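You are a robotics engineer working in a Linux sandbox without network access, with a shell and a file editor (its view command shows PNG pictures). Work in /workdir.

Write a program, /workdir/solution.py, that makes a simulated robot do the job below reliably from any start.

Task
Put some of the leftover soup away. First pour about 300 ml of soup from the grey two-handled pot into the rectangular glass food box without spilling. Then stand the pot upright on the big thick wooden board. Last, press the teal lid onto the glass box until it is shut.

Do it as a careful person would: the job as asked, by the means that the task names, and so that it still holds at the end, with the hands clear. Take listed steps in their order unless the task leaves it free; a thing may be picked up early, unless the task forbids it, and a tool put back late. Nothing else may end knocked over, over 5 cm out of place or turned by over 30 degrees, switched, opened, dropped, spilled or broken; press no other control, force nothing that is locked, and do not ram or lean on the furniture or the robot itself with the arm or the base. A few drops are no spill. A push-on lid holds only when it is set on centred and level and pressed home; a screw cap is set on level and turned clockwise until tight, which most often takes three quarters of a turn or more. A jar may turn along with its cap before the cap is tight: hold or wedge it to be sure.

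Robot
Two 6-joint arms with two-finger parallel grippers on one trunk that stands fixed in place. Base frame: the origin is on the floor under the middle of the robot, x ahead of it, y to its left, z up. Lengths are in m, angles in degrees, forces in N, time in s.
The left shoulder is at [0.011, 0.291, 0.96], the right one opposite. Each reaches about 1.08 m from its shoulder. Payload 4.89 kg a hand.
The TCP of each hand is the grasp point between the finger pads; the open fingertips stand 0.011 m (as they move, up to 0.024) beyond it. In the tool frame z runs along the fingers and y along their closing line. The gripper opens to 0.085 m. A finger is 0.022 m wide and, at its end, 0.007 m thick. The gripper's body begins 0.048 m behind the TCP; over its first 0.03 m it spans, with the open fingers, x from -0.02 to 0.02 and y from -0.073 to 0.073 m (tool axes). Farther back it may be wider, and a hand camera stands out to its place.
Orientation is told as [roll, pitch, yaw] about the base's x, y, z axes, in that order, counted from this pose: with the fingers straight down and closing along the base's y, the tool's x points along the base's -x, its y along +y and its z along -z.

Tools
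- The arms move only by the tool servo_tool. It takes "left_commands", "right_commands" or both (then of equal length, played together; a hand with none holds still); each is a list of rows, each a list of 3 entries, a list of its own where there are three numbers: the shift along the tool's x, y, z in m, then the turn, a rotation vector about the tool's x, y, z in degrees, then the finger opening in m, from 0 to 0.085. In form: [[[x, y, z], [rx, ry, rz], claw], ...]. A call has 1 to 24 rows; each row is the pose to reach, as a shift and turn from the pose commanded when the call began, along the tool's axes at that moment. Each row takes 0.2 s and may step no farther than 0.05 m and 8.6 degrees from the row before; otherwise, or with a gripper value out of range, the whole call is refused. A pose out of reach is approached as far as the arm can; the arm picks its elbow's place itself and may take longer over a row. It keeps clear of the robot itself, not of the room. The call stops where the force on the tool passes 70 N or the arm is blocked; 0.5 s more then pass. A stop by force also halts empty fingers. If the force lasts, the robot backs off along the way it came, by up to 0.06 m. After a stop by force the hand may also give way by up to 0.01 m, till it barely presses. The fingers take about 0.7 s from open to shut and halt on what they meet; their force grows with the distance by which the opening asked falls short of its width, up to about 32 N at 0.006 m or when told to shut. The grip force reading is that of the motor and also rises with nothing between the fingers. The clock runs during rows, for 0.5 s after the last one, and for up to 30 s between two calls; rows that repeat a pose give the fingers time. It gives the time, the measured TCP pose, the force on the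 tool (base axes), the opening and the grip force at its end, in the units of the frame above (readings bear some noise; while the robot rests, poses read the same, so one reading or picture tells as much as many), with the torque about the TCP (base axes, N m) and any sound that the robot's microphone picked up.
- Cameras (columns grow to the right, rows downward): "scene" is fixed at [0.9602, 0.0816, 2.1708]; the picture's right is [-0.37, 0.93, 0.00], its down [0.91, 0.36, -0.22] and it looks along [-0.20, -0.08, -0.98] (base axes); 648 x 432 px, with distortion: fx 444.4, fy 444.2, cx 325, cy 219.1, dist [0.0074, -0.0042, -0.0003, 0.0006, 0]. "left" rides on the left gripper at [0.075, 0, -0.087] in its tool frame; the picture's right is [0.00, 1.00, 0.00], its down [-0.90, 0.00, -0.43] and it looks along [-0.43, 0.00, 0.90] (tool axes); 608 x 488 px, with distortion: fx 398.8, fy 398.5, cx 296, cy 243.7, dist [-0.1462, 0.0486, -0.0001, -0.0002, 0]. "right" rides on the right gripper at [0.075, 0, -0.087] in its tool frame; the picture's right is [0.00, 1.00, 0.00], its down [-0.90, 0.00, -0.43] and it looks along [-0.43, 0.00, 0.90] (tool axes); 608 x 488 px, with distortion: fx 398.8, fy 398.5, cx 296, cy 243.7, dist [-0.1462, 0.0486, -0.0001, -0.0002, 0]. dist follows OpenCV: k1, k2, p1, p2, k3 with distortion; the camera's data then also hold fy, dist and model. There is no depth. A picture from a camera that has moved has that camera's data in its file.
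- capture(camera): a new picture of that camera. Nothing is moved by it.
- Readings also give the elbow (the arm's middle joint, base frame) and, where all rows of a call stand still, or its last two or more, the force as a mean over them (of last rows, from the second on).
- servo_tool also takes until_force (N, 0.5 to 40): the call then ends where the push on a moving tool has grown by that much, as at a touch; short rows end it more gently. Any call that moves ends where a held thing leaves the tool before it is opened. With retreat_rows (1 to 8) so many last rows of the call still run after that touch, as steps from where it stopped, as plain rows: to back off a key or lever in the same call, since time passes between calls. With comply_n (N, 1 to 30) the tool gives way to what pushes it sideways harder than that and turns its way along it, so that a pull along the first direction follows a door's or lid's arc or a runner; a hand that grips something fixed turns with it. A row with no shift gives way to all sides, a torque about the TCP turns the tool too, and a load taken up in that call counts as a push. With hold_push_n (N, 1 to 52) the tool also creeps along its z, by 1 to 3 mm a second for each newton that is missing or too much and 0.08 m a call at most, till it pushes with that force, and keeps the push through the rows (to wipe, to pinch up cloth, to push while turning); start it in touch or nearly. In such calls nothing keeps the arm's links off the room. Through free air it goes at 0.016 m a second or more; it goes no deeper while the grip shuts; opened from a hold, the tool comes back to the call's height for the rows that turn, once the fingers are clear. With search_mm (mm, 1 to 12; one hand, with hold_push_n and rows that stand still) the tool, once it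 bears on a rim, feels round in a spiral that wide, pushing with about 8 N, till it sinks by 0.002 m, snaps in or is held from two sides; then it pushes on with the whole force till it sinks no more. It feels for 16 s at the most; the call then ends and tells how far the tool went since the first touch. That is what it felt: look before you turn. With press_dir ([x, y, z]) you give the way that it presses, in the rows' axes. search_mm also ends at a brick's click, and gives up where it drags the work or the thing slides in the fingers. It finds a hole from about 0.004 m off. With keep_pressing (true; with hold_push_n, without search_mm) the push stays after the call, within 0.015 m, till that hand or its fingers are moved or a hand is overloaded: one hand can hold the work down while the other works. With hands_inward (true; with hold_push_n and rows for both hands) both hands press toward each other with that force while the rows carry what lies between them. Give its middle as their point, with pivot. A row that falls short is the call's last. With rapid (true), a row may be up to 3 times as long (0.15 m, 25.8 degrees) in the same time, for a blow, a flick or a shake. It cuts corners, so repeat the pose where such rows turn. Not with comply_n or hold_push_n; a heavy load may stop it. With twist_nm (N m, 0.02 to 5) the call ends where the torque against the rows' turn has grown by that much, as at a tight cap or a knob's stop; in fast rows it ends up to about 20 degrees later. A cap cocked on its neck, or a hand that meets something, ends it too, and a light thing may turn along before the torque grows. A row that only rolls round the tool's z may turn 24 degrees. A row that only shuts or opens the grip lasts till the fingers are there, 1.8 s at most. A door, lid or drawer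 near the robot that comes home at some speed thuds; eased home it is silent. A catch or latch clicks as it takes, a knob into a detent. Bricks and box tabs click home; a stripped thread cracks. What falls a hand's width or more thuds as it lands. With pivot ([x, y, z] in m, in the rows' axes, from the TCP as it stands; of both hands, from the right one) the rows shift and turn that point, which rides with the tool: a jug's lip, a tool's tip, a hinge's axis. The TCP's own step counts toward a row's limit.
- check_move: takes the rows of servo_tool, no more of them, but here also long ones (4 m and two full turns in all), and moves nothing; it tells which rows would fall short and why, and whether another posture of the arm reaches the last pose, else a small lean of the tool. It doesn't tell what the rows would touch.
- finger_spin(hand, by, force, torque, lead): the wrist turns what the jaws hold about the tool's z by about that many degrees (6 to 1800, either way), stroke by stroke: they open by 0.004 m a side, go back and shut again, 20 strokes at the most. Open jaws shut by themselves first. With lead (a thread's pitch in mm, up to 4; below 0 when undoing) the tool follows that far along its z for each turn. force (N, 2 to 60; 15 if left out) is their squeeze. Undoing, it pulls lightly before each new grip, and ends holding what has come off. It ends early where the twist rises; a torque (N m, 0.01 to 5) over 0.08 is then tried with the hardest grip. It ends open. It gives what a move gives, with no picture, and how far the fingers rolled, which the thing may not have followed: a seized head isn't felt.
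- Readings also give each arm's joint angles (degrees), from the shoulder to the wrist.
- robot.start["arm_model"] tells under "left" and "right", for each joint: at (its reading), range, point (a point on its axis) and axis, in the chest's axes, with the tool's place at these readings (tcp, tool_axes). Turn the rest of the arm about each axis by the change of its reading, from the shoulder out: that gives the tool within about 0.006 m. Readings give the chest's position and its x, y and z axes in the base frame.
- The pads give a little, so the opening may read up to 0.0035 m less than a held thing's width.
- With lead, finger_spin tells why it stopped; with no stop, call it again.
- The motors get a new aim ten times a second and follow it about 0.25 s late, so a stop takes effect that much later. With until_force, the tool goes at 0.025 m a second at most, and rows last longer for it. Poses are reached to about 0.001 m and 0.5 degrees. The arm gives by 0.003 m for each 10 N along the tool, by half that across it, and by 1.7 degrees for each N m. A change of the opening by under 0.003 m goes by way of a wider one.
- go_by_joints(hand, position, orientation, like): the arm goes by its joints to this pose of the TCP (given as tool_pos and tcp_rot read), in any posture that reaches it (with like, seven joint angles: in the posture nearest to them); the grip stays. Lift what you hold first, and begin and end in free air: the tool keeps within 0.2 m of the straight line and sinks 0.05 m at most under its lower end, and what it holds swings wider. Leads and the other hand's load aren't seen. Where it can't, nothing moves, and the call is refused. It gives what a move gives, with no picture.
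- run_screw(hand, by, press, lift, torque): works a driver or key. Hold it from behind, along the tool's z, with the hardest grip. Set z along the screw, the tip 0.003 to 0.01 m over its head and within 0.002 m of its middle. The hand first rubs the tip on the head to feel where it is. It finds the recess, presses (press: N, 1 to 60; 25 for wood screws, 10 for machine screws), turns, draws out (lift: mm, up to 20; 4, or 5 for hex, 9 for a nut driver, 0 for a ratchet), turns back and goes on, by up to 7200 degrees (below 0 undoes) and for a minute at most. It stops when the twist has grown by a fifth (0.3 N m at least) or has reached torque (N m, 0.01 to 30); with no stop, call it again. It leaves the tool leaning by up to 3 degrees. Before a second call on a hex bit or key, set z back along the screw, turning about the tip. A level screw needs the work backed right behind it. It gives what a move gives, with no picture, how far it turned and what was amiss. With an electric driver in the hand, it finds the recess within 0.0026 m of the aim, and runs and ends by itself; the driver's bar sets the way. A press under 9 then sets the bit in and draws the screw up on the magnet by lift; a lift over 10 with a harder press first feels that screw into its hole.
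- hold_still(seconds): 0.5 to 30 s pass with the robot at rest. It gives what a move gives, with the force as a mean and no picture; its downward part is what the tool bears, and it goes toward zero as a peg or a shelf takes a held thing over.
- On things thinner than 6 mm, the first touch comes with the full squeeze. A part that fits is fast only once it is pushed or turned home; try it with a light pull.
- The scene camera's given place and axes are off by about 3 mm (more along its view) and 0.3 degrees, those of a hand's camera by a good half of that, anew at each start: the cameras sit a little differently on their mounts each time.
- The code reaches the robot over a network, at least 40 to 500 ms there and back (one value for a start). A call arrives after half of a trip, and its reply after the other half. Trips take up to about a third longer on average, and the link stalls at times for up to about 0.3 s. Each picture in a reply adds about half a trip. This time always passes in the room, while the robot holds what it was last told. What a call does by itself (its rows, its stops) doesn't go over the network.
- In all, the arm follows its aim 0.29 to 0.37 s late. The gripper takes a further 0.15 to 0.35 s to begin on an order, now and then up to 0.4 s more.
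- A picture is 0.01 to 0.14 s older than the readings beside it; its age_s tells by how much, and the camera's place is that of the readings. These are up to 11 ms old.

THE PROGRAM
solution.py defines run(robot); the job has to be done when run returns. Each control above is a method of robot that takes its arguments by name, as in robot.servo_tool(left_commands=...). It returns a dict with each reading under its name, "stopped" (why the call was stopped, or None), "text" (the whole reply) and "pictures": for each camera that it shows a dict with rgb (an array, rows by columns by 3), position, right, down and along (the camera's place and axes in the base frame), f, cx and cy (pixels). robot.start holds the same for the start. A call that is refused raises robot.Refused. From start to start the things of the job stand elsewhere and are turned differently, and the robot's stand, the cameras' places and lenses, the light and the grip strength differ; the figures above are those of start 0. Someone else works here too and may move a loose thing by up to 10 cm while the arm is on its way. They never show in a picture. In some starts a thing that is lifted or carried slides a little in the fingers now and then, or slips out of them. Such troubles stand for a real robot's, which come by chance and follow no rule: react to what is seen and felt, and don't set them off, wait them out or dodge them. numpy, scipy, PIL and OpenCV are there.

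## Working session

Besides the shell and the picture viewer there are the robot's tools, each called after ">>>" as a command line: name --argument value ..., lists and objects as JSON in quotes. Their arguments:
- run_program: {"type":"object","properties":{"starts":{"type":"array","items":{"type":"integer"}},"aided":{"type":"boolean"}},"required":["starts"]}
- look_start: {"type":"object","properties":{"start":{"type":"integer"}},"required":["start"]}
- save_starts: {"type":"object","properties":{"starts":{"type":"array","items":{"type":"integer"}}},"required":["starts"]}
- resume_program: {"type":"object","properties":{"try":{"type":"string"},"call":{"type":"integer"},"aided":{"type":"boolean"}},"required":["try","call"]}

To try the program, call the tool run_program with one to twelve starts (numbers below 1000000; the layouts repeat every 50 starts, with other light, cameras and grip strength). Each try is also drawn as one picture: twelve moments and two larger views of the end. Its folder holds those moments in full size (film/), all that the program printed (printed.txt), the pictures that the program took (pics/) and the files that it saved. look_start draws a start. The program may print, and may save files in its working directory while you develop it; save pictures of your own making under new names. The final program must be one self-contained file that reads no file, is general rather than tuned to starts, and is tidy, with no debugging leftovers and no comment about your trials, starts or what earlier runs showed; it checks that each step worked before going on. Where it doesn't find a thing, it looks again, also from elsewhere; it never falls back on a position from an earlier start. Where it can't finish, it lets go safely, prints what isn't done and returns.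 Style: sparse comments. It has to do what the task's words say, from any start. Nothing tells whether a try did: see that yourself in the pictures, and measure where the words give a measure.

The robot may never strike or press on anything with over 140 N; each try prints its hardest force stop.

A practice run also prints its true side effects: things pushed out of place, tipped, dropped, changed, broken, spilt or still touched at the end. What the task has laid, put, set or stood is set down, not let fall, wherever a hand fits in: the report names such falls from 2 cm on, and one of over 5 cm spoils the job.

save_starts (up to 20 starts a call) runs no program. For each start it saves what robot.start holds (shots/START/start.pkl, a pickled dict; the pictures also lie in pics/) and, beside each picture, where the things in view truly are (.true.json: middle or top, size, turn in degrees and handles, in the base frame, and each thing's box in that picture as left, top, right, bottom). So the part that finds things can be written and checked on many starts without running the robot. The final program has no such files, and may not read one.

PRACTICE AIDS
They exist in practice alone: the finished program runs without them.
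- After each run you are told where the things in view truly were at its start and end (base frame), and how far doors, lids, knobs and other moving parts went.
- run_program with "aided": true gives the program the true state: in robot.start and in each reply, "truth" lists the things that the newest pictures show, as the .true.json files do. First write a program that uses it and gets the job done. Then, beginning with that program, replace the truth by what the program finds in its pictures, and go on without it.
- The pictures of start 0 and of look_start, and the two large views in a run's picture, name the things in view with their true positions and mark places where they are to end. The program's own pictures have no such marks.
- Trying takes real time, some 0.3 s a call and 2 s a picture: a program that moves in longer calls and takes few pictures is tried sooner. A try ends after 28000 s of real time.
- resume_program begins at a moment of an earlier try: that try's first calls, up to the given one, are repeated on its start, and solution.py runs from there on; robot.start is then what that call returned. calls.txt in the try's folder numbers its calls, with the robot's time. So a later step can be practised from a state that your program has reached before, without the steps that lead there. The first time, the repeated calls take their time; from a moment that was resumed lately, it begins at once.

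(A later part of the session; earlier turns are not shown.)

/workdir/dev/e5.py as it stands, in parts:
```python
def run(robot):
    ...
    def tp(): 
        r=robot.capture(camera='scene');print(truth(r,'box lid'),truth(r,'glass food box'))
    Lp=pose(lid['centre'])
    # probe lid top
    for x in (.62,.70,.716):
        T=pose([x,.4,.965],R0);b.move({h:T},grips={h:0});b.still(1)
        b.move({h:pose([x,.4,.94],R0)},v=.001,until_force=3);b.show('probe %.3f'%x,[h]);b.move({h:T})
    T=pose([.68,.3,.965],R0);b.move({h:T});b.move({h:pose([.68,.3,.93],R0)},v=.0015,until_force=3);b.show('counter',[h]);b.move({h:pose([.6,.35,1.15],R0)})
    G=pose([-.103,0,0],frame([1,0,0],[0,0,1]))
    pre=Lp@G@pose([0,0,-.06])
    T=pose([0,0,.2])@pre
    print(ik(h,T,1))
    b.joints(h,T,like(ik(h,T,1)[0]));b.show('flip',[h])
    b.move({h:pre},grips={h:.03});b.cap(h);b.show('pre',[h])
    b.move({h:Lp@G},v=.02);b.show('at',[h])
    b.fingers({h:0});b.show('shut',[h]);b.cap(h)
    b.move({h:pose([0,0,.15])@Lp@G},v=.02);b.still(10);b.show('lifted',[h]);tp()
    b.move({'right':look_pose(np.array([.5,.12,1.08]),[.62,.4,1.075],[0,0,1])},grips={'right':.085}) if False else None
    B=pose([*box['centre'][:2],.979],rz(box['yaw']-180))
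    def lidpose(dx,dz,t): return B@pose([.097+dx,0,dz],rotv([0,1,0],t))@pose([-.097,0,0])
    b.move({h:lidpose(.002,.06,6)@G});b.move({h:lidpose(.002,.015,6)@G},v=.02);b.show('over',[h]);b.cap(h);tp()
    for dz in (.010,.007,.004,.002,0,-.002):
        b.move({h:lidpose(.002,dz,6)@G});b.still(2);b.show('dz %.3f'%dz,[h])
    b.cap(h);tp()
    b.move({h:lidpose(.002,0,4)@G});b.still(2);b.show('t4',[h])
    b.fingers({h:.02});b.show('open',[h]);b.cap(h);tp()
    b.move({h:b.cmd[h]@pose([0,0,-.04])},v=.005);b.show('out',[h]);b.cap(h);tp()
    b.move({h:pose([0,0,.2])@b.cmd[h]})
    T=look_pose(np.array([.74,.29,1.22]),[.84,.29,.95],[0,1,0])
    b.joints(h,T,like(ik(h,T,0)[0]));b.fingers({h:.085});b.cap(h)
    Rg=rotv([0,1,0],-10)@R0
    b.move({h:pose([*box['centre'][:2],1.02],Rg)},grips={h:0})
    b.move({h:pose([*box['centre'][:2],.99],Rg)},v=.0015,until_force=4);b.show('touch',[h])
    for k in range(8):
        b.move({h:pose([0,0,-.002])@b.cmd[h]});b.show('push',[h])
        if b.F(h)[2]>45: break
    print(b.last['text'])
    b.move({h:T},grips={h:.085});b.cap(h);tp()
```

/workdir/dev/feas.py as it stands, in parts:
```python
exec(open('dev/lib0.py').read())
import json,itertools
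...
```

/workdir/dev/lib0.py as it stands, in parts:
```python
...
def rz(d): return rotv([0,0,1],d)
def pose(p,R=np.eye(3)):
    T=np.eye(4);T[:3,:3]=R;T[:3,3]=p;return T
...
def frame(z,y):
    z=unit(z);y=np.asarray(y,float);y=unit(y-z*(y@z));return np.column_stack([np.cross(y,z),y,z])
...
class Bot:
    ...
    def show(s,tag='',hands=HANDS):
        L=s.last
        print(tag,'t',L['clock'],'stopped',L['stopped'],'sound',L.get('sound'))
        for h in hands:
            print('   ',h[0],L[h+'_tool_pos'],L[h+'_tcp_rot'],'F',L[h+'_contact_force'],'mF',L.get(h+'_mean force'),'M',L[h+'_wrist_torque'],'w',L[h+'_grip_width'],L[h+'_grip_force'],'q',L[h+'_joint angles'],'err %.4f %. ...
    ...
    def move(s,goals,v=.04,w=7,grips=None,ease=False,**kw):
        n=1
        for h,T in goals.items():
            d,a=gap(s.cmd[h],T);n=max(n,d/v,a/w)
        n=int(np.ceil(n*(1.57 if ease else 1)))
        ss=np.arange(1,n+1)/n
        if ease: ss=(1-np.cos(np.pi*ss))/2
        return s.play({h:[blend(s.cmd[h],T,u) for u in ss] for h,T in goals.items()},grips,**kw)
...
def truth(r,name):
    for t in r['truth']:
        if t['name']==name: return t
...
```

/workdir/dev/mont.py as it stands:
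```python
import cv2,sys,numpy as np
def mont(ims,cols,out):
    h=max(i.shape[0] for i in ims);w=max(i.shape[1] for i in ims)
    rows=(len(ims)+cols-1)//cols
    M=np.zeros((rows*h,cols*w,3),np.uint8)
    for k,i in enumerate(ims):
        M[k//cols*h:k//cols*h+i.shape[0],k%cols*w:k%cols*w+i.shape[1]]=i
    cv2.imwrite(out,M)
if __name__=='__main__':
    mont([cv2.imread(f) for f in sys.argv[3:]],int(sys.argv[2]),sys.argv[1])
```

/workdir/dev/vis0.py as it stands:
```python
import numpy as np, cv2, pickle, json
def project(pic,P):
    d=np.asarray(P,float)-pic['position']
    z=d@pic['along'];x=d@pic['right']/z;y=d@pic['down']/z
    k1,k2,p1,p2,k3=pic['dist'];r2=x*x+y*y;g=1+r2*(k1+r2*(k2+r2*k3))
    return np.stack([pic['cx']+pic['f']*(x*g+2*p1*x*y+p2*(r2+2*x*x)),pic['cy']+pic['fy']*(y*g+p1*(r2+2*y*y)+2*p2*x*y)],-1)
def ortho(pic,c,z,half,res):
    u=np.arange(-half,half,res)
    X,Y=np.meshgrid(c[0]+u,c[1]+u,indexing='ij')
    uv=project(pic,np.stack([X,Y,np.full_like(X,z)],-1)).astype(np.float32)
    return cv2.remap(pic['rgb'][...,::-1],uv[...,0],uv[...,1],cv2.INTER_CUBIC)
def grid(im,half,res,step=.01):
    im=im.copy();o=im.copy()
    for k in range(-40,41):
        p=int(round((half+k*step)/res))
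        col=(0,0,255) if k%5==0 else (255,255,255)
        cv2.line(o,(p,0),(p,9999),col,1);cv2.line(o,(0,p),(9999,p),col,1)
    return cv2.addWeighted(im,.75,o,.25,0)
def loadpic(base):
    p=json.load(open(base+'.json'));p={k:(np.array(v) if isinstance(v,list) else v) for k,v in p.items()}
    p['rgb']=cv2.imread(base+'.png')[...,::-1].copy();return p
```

>>> run_program --starts '[1]' --aided true

```text
start 1: the program crashed; ended at 22 s after 25 calls; force stops 0; side effects: none; picture: runs/008_start1/film.png
truly, at the start (base frame, m): enamel pot middle [0.738, -0.008, 0.969], turned 91.0 degrees; glass food box middle [0.844, 0.289, 0.95], turned 179.0 degrees; pastry board middle [0.957, -0.446, 0.92], turned 180.0 degrees; box lid middle [0.62, 0.4, 0.925], turned 180.0 degrees
truly, at the end (base frame, m): enamel pot middle [0.738, -0.008, 0.969], turned 91.0 degrees; glass food box middle [0.844, 0.289, 0.95], turned 179.0 degrees; pastry board middle [0.957, -0.446, 0.92], turned 180.0 degrees; box lid middle [0.62, 0.4, 0.925], turned 180.0 degrees
5 0.45 x 0.44 [-71.  55. 139. 283. -26. -90.] every row is in reach
-30 0.35 x 0.44 [-66.  72. 155. -43.  -6. -90.] left hand would fall short: row 16 (row 16: the arm would meet the robot's body; short by 0.01 m and 0.0 degre
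-30 0.45 x 0.44 [-78.  60. 148. -62. -18. -90.] every row is in reach
-15 0.35 x 0.48 [-44.  -4. 160.  66. -31.  90.] left hand would fall short: row 12, 13, 14, 15, 16 (row 12: the arm would meet the robot's body; short by 0.00
-15 0.45 x 0.45 [-78.  71. 155. -45.  -3. -90.] left hand would fall short: row 15, 16 (row 15: the arm would meet the robot's body; short by 0.005 m and 0.0 
0 0.35 x 0.48 [-23.  -3. 159.  67. -67.  90.] left hand would fall short: row 12, 13, 14, 15, 16 (row 12: the arm would meet the robot's body; short by 0.00
0 0.45 x 0.48 [-57.  -5. 161.  66. -33.  90.] left hand would fall short: row 12, 13, 14, 15, 16 (row 12: the arm would meet the robot's body; short by 0.01
15 0.35 x 0.44 [  -1.   -1.  158.   67. -104.   90.] every row is in reach
15 0.45 x 0.48 [-35.  -3. 160.  66. -70.  90.] left hand would fall short: row 12, 13, 14, 15, 16 (row 12: the arm would meet the robot's body; short by 0.00
30 0.35 x 0.44 [  17.    7.  148.   65. -137.   90.] every row is in reach
30 0.45 x 0.44 [ -16.   -2.  159.   67. -104.   90.] left hand would fall short: row 16 (row 16: the arm would meet the robot's body; short by 0.004 m and 0.0 degr
45 0.35 x 0.57 [  17.   24.  122.   56. -152.   90.] left hand would fall short: row 3, 4, 5, 6, 7, 8, 9, 10, 11, 12, 13, 14, 15, 16 (row 3: the arm would meet the
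45 0.45 x 0.44 [   2.    7.  149.   66. -137.   90.] every row is in reach
Traceback (most recent call last):
  File "solution.py", line 109, in run
    b.joints(h,T,like(ik(h,T,1)[0]))
    ~~~~~~~~^^^^^^^^^^^^^^^^^^^^^^^^
  File "solution.py", line 66, in joints
    r=s.take(s.r.go_by_joints(hand=h,position=T[:3,3].tolist(),orientation=to_rpy(T[:3,:3]).tolist(),**kw))
             ~~~~~~~~~~~~~~~~^^^^^^^^^^^^^^^^^^^^^^^^^^^^^^^^^^^^^^^^^^^^^^^^^^^^^^^^^^^^^^^^^^^^^^^^^^^^^
Refused: it found no way there; nothing moved
```

```bash
cd /workdir; head -5 runs/008_start1/printed.txt | cut -c1-700
```

```text
{'stopped': None, 'text': 'every row is in reach', 'every row is in reach': '', 'truth': [{'name': 'enamel pot', 'centre': [0.738, -0.008, 0.969], 'size': [0.336, 0.242, 0.098], 'yaw': 91.0, 'tilt': 0, 'foot_top_z': [0.92, 1.018], 'handles': [[0.742, -0.166, 1.008], [0.734, 0.15, 1.008]]}, {'name': 'glass food box', 'centre': [0.844, 0.289, 0.95], 'size': [0.194, 0.134, 0.059], 'yaw': 179.0, 'tilt': 0, 'foot_top_z': [0.92, 0.979]}, {'name': 'pastry board', 'centre': [0.957, -0.446, 0.92], 'size': [0.42, 0.376, 0.04], 'yaw': 180.0, 'tilt': 0, 'foot_top_z': [0.9, 0.94]}, {'name': 'box lid', 'centre': [0.62, 0.4, 0.925], 'size': [0.206, 0.142, 0.01], 'yaw': 180.0, 'tilt': 0, 'foot_top_z': [0.92
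-60 0.35 x 0.44 [-55.  54. 138. 282. -25. -90.] every row is in reach
-60 0.45 x 0.44 [-65.  53. 129. 272. -35. -90.] every row is in reach
-45 0.35 x 0.44 [-61.  60. 147. -63. -16. -90.] every row is in reach
-45 0.45 x 0.44 [-71.  55. 139. 283. -26. -90.] every row is in reach
```

```bash
cd /workdir; python3 - <<'E'
s=open('dev/e5.py').read()
a=s.index("    # probe");e=s.index("    G=pose")
s=s[:a]+s[e:]
s=s.replace("G=pose([-.103,0,0],frame([1,0,0],[0,0,1]))","G=pose([-.106,0,0],frame(rz(25)@[1,0,0],[0,0,1]))").replace("pose([0,0,-.06])","pose([0,0,-.035])")
s=s.replace("T=pose([0,0,.2])@pre","T=pose([0.03,0,.2])@pre")
s=s.replace("b.move({h:b.cmd[h]@pose([0,0,-.04])},v=.005)","b.move({h:pose([-.035,0,0.002])@b.cmd[h]},v=.004)")
s=s.replace("print(truth(r,'box lid'),truth(r,'glass food box'))","print([(t['centre'],t['yaw'],t['tilt'],t['foot_top_z']) for t in (truth(r,'box lid'),truth(r,'glass food box')) if t])")
s=s.replace("pose([*box['centre'][:2],.99],Rg)","pose([*box['centre'][:2],1.0],Rg)").replace("1.02],Rg","1.025],Rg").replace("print(b.last['text'])","")
open('dev/e5.py','w').write(s)
s=open('dev/lib0.py').read()
s=s.replace("print(tag,'t',L['clock'],'stopped',L['stopped'],'sound',L.get('sound'))","print(tag,(L['stopped'] or '')[:60],L.get('sound') or '',end='')")
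open('dev/lib0.py','w').write(s)
E
cat dev/lib0.py dev/e5.py > solution.py
```

```text
(no output)
```

>>> run_program --starts '[1]' --aided true

```text
start 1: the program ran to its end; ended at 102 s after 52 calls; force stops 0; side effects: none; picture: runs/009_start1/film.png
truly, at the start (base frame, m): enamel pot middle [0.738, -0.008, 0.969], turned 91.0 degrees; glass food box middle [0.844, 0.289, 0.95], turned 179.0 degrees; pastry board middle [0.957, -0.446, 0.92], turned 180.0 degrees; box lid middle [0.62, 0.4, 0.925], turned 180.0 degrees
truly, at the end (base frame, m): enamel pot middle [0.738, -0.008, 0.969], turned 91.0 degrees; glass food box middle [0.84, 0.29, 0.95], turned 180.0 degrees; pastry board middle [0.957, -0.446, 0.92], turned 180.0 degrees; box lid middle [0.84, 0.29, 0.978], turned 180.0 degrees; spoon middle [1.067, 0.3, 0.929], turned -92.0 degrees; ladle middle [1.0, 0.6, 0.964], turned 180.0 degrees; fork middle [1.127, 0.31, 0.931], turned -83.0 degrees; fork middle [1.177, 0.3, 0.931], turned -96.0 degrees
.7414, 0.2912, 0.9978] [86.4, 1.6, -65.9] F [-0.1, 0.4, 9.9] mF [0.27, 0.36, 9.32] M [0.0, -0.12, 0.0] w 0.0092 21.1 q [11.2, 26.0, 0.0, 99.8, 31.3, -125.3, 91.0] err 0.0047 0.2
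open      l [0.7411, 0.2911, 0.9999] [86.5, 1.4, -65.9] F [-1.3, 0.7, 5.9] mF [-0.95, -0.05, 4.83] M [-0.02, -0.02, 0.02] w 0.02 0.1 q [11.2, 25.8, 0.0, 99.8, 31.3, -125.3, 91.1] err 0.0068 0.3
[([0.847, 0.289, 0.988], 180.0, 6, [0.972, 1.004]), ([0.844, 0.289, 0.95], 179.0, 0, [0.92, 0.979])]
out      l [0.7056, 0.2907, 0.9954] [86.4, 1.5, -65.9] F [0.1, 0.6, -0.3] mF None M [0.02, -0.06, -0.02] w 0.0203 0.0 q [12.1, 22.6, 0.0, 105.6, 33.6, -126.2, 91.1] err 0.0003 0.2
[([0.843, 0.29, 0.979], 180.0, 0, [0.975, 0.984]), ([0.843, 0.29, 0.95], 180.0, 0, [0.92, 0.979])]
touch stopped in row 14 (left hand): the force on the tool changed     l [0.8441, 0.289, 1.0094] [-0.1, -10.1, 0.0] F [1.1, -0.5, 0.9] mF None M [0.04, -0.01, 0.03] w 0.0 11.1 q [-0.3, 37.1, 0.0, 63.0, 110.2, 89.8, -0.3] err 0.0000 0.0
push      l [0.8436, 0.2891, 1.0092] [-0.2, -10.3, 0.0] F [0.5, -0.7, 3.7] mF None M [0.02, -0.06, -0.02] w 0.0 11.0 q [-0.3, 37.0, 0.0, 63.3, 110.5, 89.8, -0.3] err 0.0019 0.2
push      l [0.8436, 0.2891, 1.009] [-0.1, -10.3, -0.1] F [-0.4, -0.4, 7.0] mF None M [-0.01, 0.01, 0.0] w 0.0 11.1 q [-0.3, 37.0, 0.0, 63.2, 110.5, 89.8, -0.3] err 0.0036 0.2
push      l [0.8437, 0.2891, 1.0089] [-0.1, -10.3, -0.1] F [-0.8, -0.6, 9.8] mF None M [-0.02, 0.08, 0.0] w 0.0 10.9 q [-0.3, 37.0, 0.0, 63.3, 110.6, 89.8, -0.3] err 0.0055 0.2
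push      l [0.8439, 0.2891, 1.009] [-0.1, -10.3, -0.1] F [-1.1, -0.2, 12.0] mF None M [0.01, 0.09, 0.0] w 0.0 11.6 q [-0.3, 37.0, 0.0, 63.3, 110.7, 89.8, -0.3] err 0.0076 0.2
push      l [0.8439, 0.289, 1.0088] [-0.1, -10.5, -0.1] F [-1.2, -0.5, 17.3] mF None M [-0.01, 0.13, -0.01] w 0.0 11.1 q [-0.3, 37.0, 0.0, 63.4, 110.9, 89.8, -0.3] err 0.0094 0.4
push      l [0.8441, 0.289, 1.0088] [-0.1, -10.5, -0.1] F [-1.6, 0.3, 18.1] mF None M [0.04, 0.13, -0.01] w 0.0 10.9 q [-0.3, 37.1, 0.0, 63.4, 110.9, 89.8, -0.3] err 0.0114 0.4
push      l [0.844, 0.2887, 1.0075] [-0.1, -10.7, -0.1] F [1.1, -0.7, 21.5] mF None M [-0.06, 0.08, 0.02] w 0.0 11.2 q [-0.3, 37.0, 0.0, 63.8, 111.4, 89.8, -0.3] err 0.0121 0.6
push      l [0.8441, 0.2887, 1.0075] [-0.1, -10.6, -0.1] F [-2.5, 0.8, 24.3] mF None M [0.01, 0.18, 0.0] w 0.0 10.9 q [-0.3, 37.1, 0.0, 63.6, 111.2, 89.8, -0.3] err 0.0141 0.5
[([0.84, 0.29, 0.978], 180.0, 0, [0.973, 0.983]), ([0.84, 0.29, 0.95], 180.0, 0, [0.92, 0.979])]
```

```bash
cd /workdir; D=$(ls -d runs/* | tail -1); cat $D/printed.txt | sed 's/ q \[.*\]//; s/mF None//' | cut -c1-190; F=($(ls $D/pics/*left.png)); python3 dev/mont.py dev/m.png 4 ${F[@]:1}
```

```text
(array([   0.7510395 ,  -18.06328417,  128.8401121 ,   20.77682793,
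       -115.7510395 ,   90.        ]), np.float64(0.3540096969790909))
flip      l [0.5124, 0.385, 1.1249] [90.1, -0.1, -64.9] F [0.1, 0.8, 0.5]  M [0.02, -0.02, -0.04] w 0.0854 0.0 err 0.0003 0.2
pre      l [0.4826, 0.3845, 0.9244] [90.1, -0.1, -65.1] F [-0.6, -0.1, -0.5]  M [-0.04, 0.0, 0.0] w 0.0306 0.0 err 0.0010 0.2
at      l [0.5138, 0.4002, 0.9254] [90.0, -0.1, -65.1] F [0.6, -0.2, -0.3]  M [-0.01, -0.02, 0.01] w 0.0306 0.1 err 0.0005 0.1
shut      l [0.5141, 0.4001, 0.9254] [90.2, -0.1, -65.1] F [0.6, 0.0, 1.9] mF [0.06, -0.13, 0.27] M [0.04, -0.15, 0.0] w 0.0092 20.8 err 0.0004 0.2
lifted      l [0.5142, 0.4005, 1.0768] [90.0, -0.1, -65.1] F [-0.1, -0.1, 0.1] mF [0.05, -0.01, -0.08] M [0.0, -0.02, -0.04] w 0.0092 20.7 err 0.0019 0.1
[([0.62, 0.4, 1.074], 180.0, 2, [1.066, 1.082]), ([0.844, 0.289, 0.95], 179.0, 0, [0.92, 0.979])]
over      l [0.7418, 0.2904, 1.0153] [84.5, 2.7, -66.0] F [-0.9, 0.1, -0.3]  M [0.03, 0.01, -0.01] w 0.0092 20.8 err 0.0008 0.2
[([0.847, 0.289, 1.001], 179.0, 8, [0.982, 1.02]), ([0.844, 0.289, 0.95], 179.0, 0, [0.92, 0.979])]
dz 0.010      l [0.7418, 0.2903, 1.0104] [84.5, 2.7, -66.0] F [0.8, 0.4, -0.1] mF [0.2, -0.03, -0.04] M [0.01, 0.01, -0.01] w 0.0092 20.2 err 0.0009 0.2
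dz 0.007      l [0.7419, 0.2913, 1.0074] [84.5, 2.7, -66.0] F [0.4, -0.1, -0.6] mF [0.27, 0.08, -0.04] M [0.0, 0.0, 0.01] w 0.0092 20.8 err 0.0009 0.2
dz 0.004      l [0.7422, 0.2914, 1.0044] [84.6, 2.7, -66.0] F [0.8, -0.2, 0.0] mF [0.03, -0.06, 0.4] M [0.02, -0.05, -0.01] w 0.0092 21.2 err 0.0012 0.2
dz 0.002      l [0.742, 0.2912, 1.0025] [84.7, 2.6, -66.0] F [0.9, -0.5, 0.8] mF [-0.01, -0.15, 0.68] M [0.01, -0.16, 0.04] w 0.0092 20.6 err 0.0010 0.2
dz 0.000      l [0.7422, 0.2911, 1.001] [84.8, 2.6, -66.0] F [0.1, 0.3, 0.6] mF [0.29, -0.05, 1.23] M [0.03, -0.23, -0.02] w 0.0092 20.8 err 0.0014 0.3
dz -0.002      l [0.7421, 0.2912, 0.9993] [84.9, 2.6, -66.0] F [-0.1, -0.2, 1.4] mF [0.01, 0.05, 1.15] M [0.03, -0.25, 0.01] w 0.0092 21.5 err 0.0015 0.4
[([0.848, 0.289, 0.988], 179.0, 6, [0.972, 1.004]), ([0.844, 0.289, 0.95], 179.0, 0, [0.92, 0.979])]
t4      l [0.7414, 0.2912, 0.9978] [86.4, 1.6, -65.9] F [-0.1, 0.4, 9.9] mF [0.27, 0.36, 9.32] M [0.0, -0.12, 0.0] w 0.0092 21.1 err 0.0047 0.2
open      l [0.7411, 0.2911, 0.9999] [86.5, 1.4, -65.9] F [-1.3, 0.7, 5.9] mF [-0.95, -0.05, 4.83] M [-0.02, -0.02, 0.02] w 0.02 0.1 err 0.0068 0.3
[([0.847, 0.289, 0.988], 180.0, 6, [0.972, 1.004]), ([0.844, 0.289, 0.95], 179.0, 0, [0.92, 0.979])]
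out      l [0.7056, 0.2907, 0.9954] [86.4, 1.5, -65.9] F [0.1, 0.6, -0.3]  M [0.02, -0.06, -0.02] w 0.0203 0.0 err 0.0003 0.2
[([0.843, 0.29, 0.979], 180.0, 0, [0.975, 0.984]), ([0.843, 0.29, 0.95], 180.0, 0, [0.92, 0.979])]
touch stopped in row 14 (left hand): the force on the tool changed     l [0.8441, 0.289, 1.0094] [-0.1, -10.1, 0.0] F [1.1, -0.5, 0.9]  M [0.04, -0.01, 0.03] w 0.0 11.1 err 0.0000 0.0
push      l [0.8436, 0.2891, 1.0092] [-0.2, -10.3, 0.0] F [0.5, -0.7, 3.7]  M [0.02, -0.06, -0.02] w 0.0 11.0 err 0.0019 0.2
push      l [0.8436, 0.2891, 1.009] [-0.1, -10.3, -0.1] F [-0.4, -0.4, 7.0]  M [-0.01, 0.01, 0.0] w 0.0 11.1 err 0.0036 0.2
push      l [0.8437, 0.2891, 1.0089] [-0.1, -10.3, -0.1] F [-0.8, -0.6, 9.8]  M [-0.02, 0.08, 0.0] w 0.0 10.9 err 0.0055 0.2
push      l [0.8439, 0.2891, 1.009] [-0.1, -10.3, -0.1] F [-1.1, -0.2, 12.0]  M [0.01, 0.09, 0.0] w 0.0 11.6 err 0.0076 0.2
push      l [0.8439, 0.289, 1.0088] [-0.1, -10.5, -0.1] F [-1.2, -0.5, 17.3]  M [-0.01, 0.13, -0.01] w 0.0 11.1 err 0.0094 0.4
push      l [0.8441, 0.289, 1.0088] [-0.1, -10.5, -0.1] F [-1.6, 0.3, 18.1]  M [0.04, 0.13, -0.01] w 0.0 10.9 err 0.0114 0.4
push      l [0.844, 0.2887, 1.0075] [-0.1, -10.7, -0.1] F [1.1, -0.7, 21.5]  M [-0.06, 0.08, 0.02] w 0.0 11.2 err 0.0121 0.6
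push      l [0.8441, 0.2887, 1.0075] [-0.1, -10.6, -0.1] F [-2.5, 0.8, 24.3]  M [0.01, 0.18, 0.0] w 0.0 10.9 err 0.0141 0.5
[([0.84, 0.29, 0.978], 180.0, 0, [0.973, 0.983]), ([0.84, 0.29, 0.95], 180.0, 0, [0.92, 0.979])]
```

View /workdir/dev/m.png

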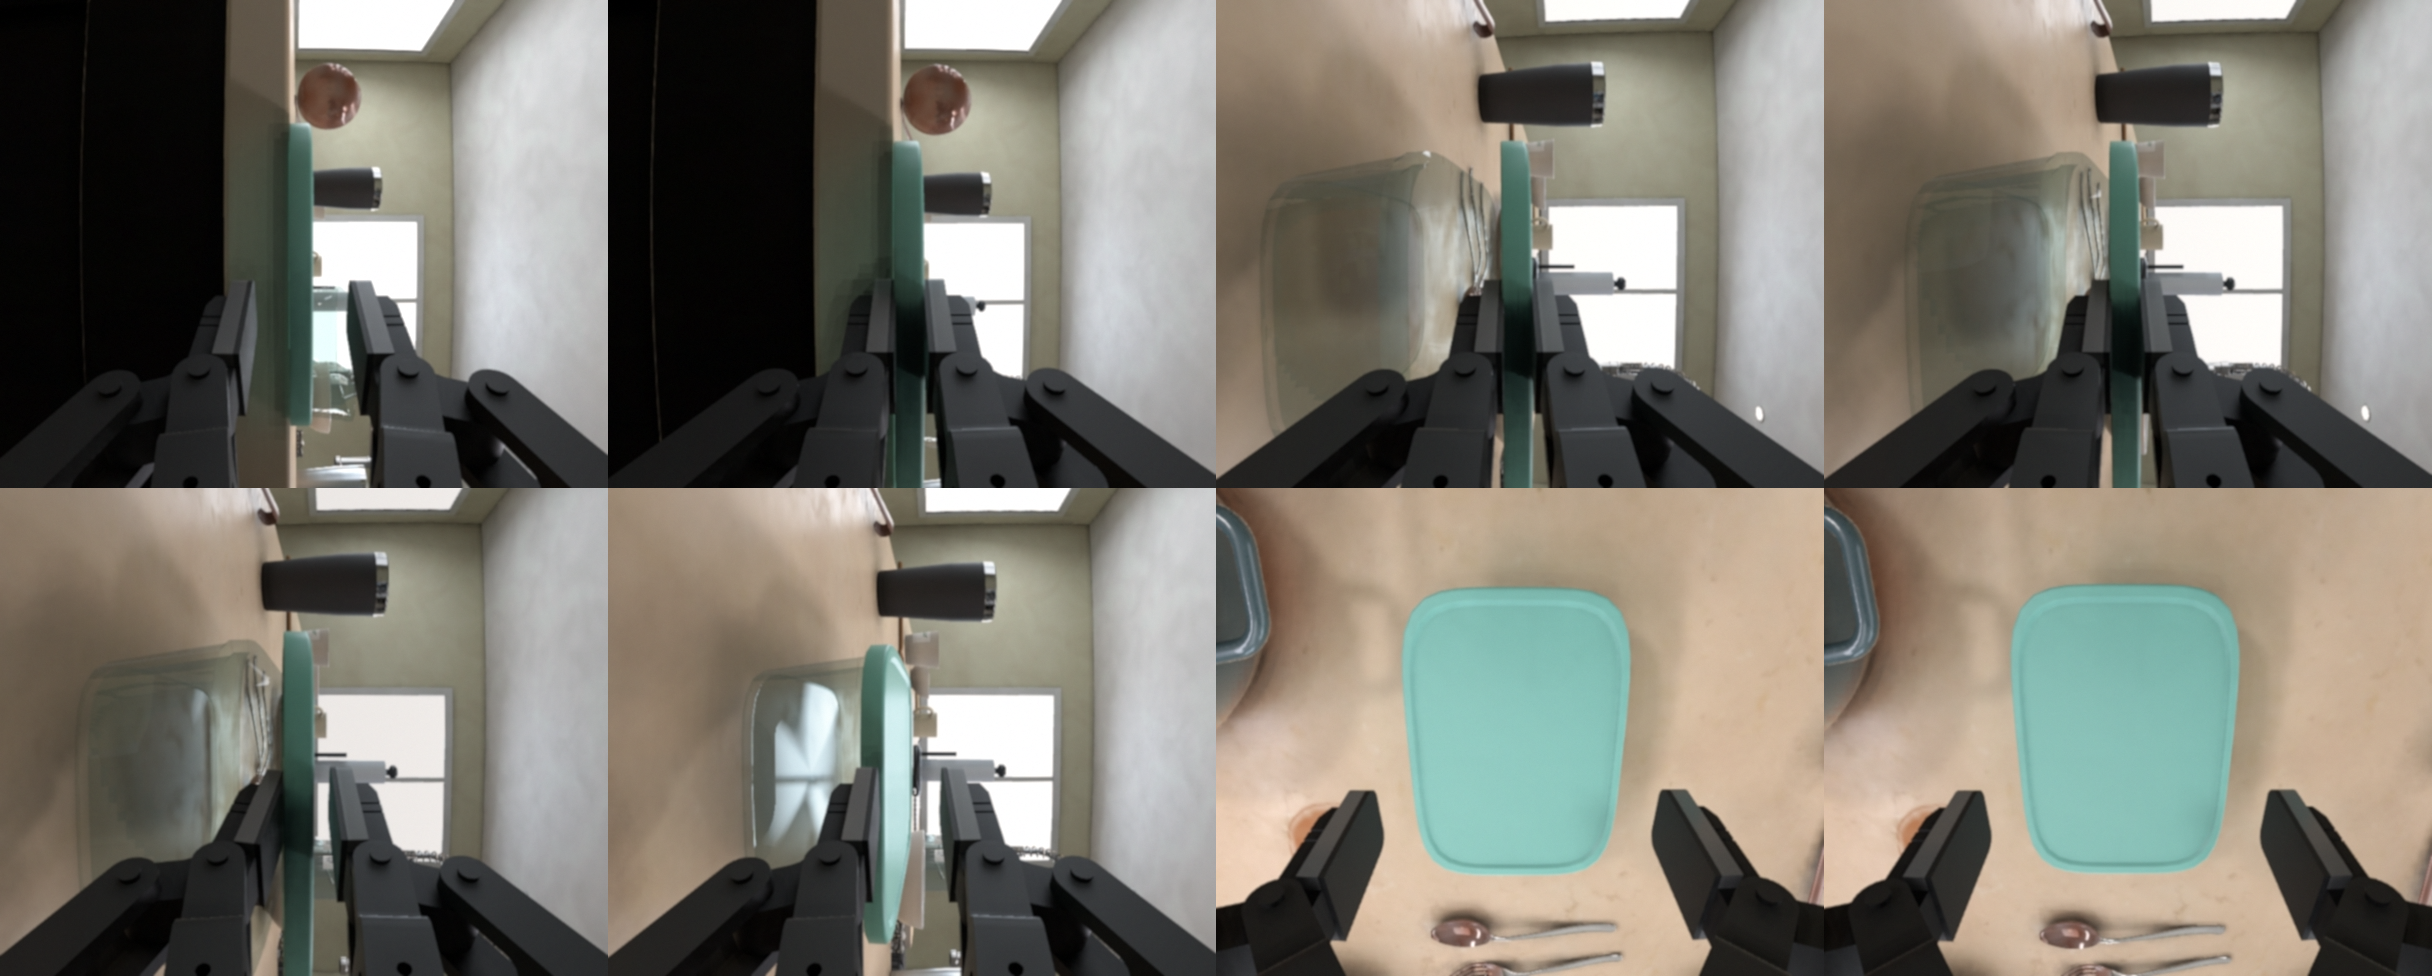

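```bash
cd /workdir; cat > dev/feat.py <<'E'
import sys;sys.path.insert(0,'dev')
from vis0 import *;from mont import mont
def lay(s): return {x['name']:x for x in json.load(open(f'shots/{s}/pics/000_scene.true.json'))['things']}
def plane(pic,z,x0,x1,y0,y1,res):
    X,Y=np.meshgrid(np.arange(x0,x1,res),np.arange(y0,y1,res),indexing='ij')
    uv=project(pic,np.stack([X,Y,np.full_like(X,z)],-1)).astype(np.float32)
    return cv2.remap(pic['rgb'].astype(np.float32),uv[...,0],uv[...,1],cv2.INTER_LINEAR),X,Y
if __name__=='__main__':
  ims=[]
  for s in (3,10,13,16,24,34):
    pic=pickle.load(open(f'shots/{s}/start.pkl','rb'))['pictures']['scene']
    im,X,Y=plane(pic,.94,.45,1.25,-.8,.7,.003)
    L=np.log(im+4);c=np.stack([L[...,1]-L[...,0],L[...,1]-L[...,2],L.mean(-1)],-1)
    ref=np.median(c[(X>.6)&(X<1.05)&(Y>-.2)&(Y<.55)],0);c-=ref
    g=lambda a,k:cv2.cvtColor(np.clip(128+a*k,0,255).astype(np.uint8),cv2.COLOR_GRAY2BGR)
    ims+=[im[...,::-1].astype(np.uint8),g(c[...,0],1200),g(c[...,1],600)]
    print(s,ref)
  mont(ims,3,'dev/m.png')
E
python3 dev/feat.py
```

```text
3 [-0.08987808  0.15121365  4.9453135 ]
10 [-0.13773727  0.18582249  5.2199526 ]
13 [-0.1292305  0.194026   4.6545267]
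16 [-0.09497261  0.14141226  5.1117954 ]
24 [-0.11434245  0.16372442  5.120658  ]
34 [-0.13138533  0.16979599  5.1529236 ]
```

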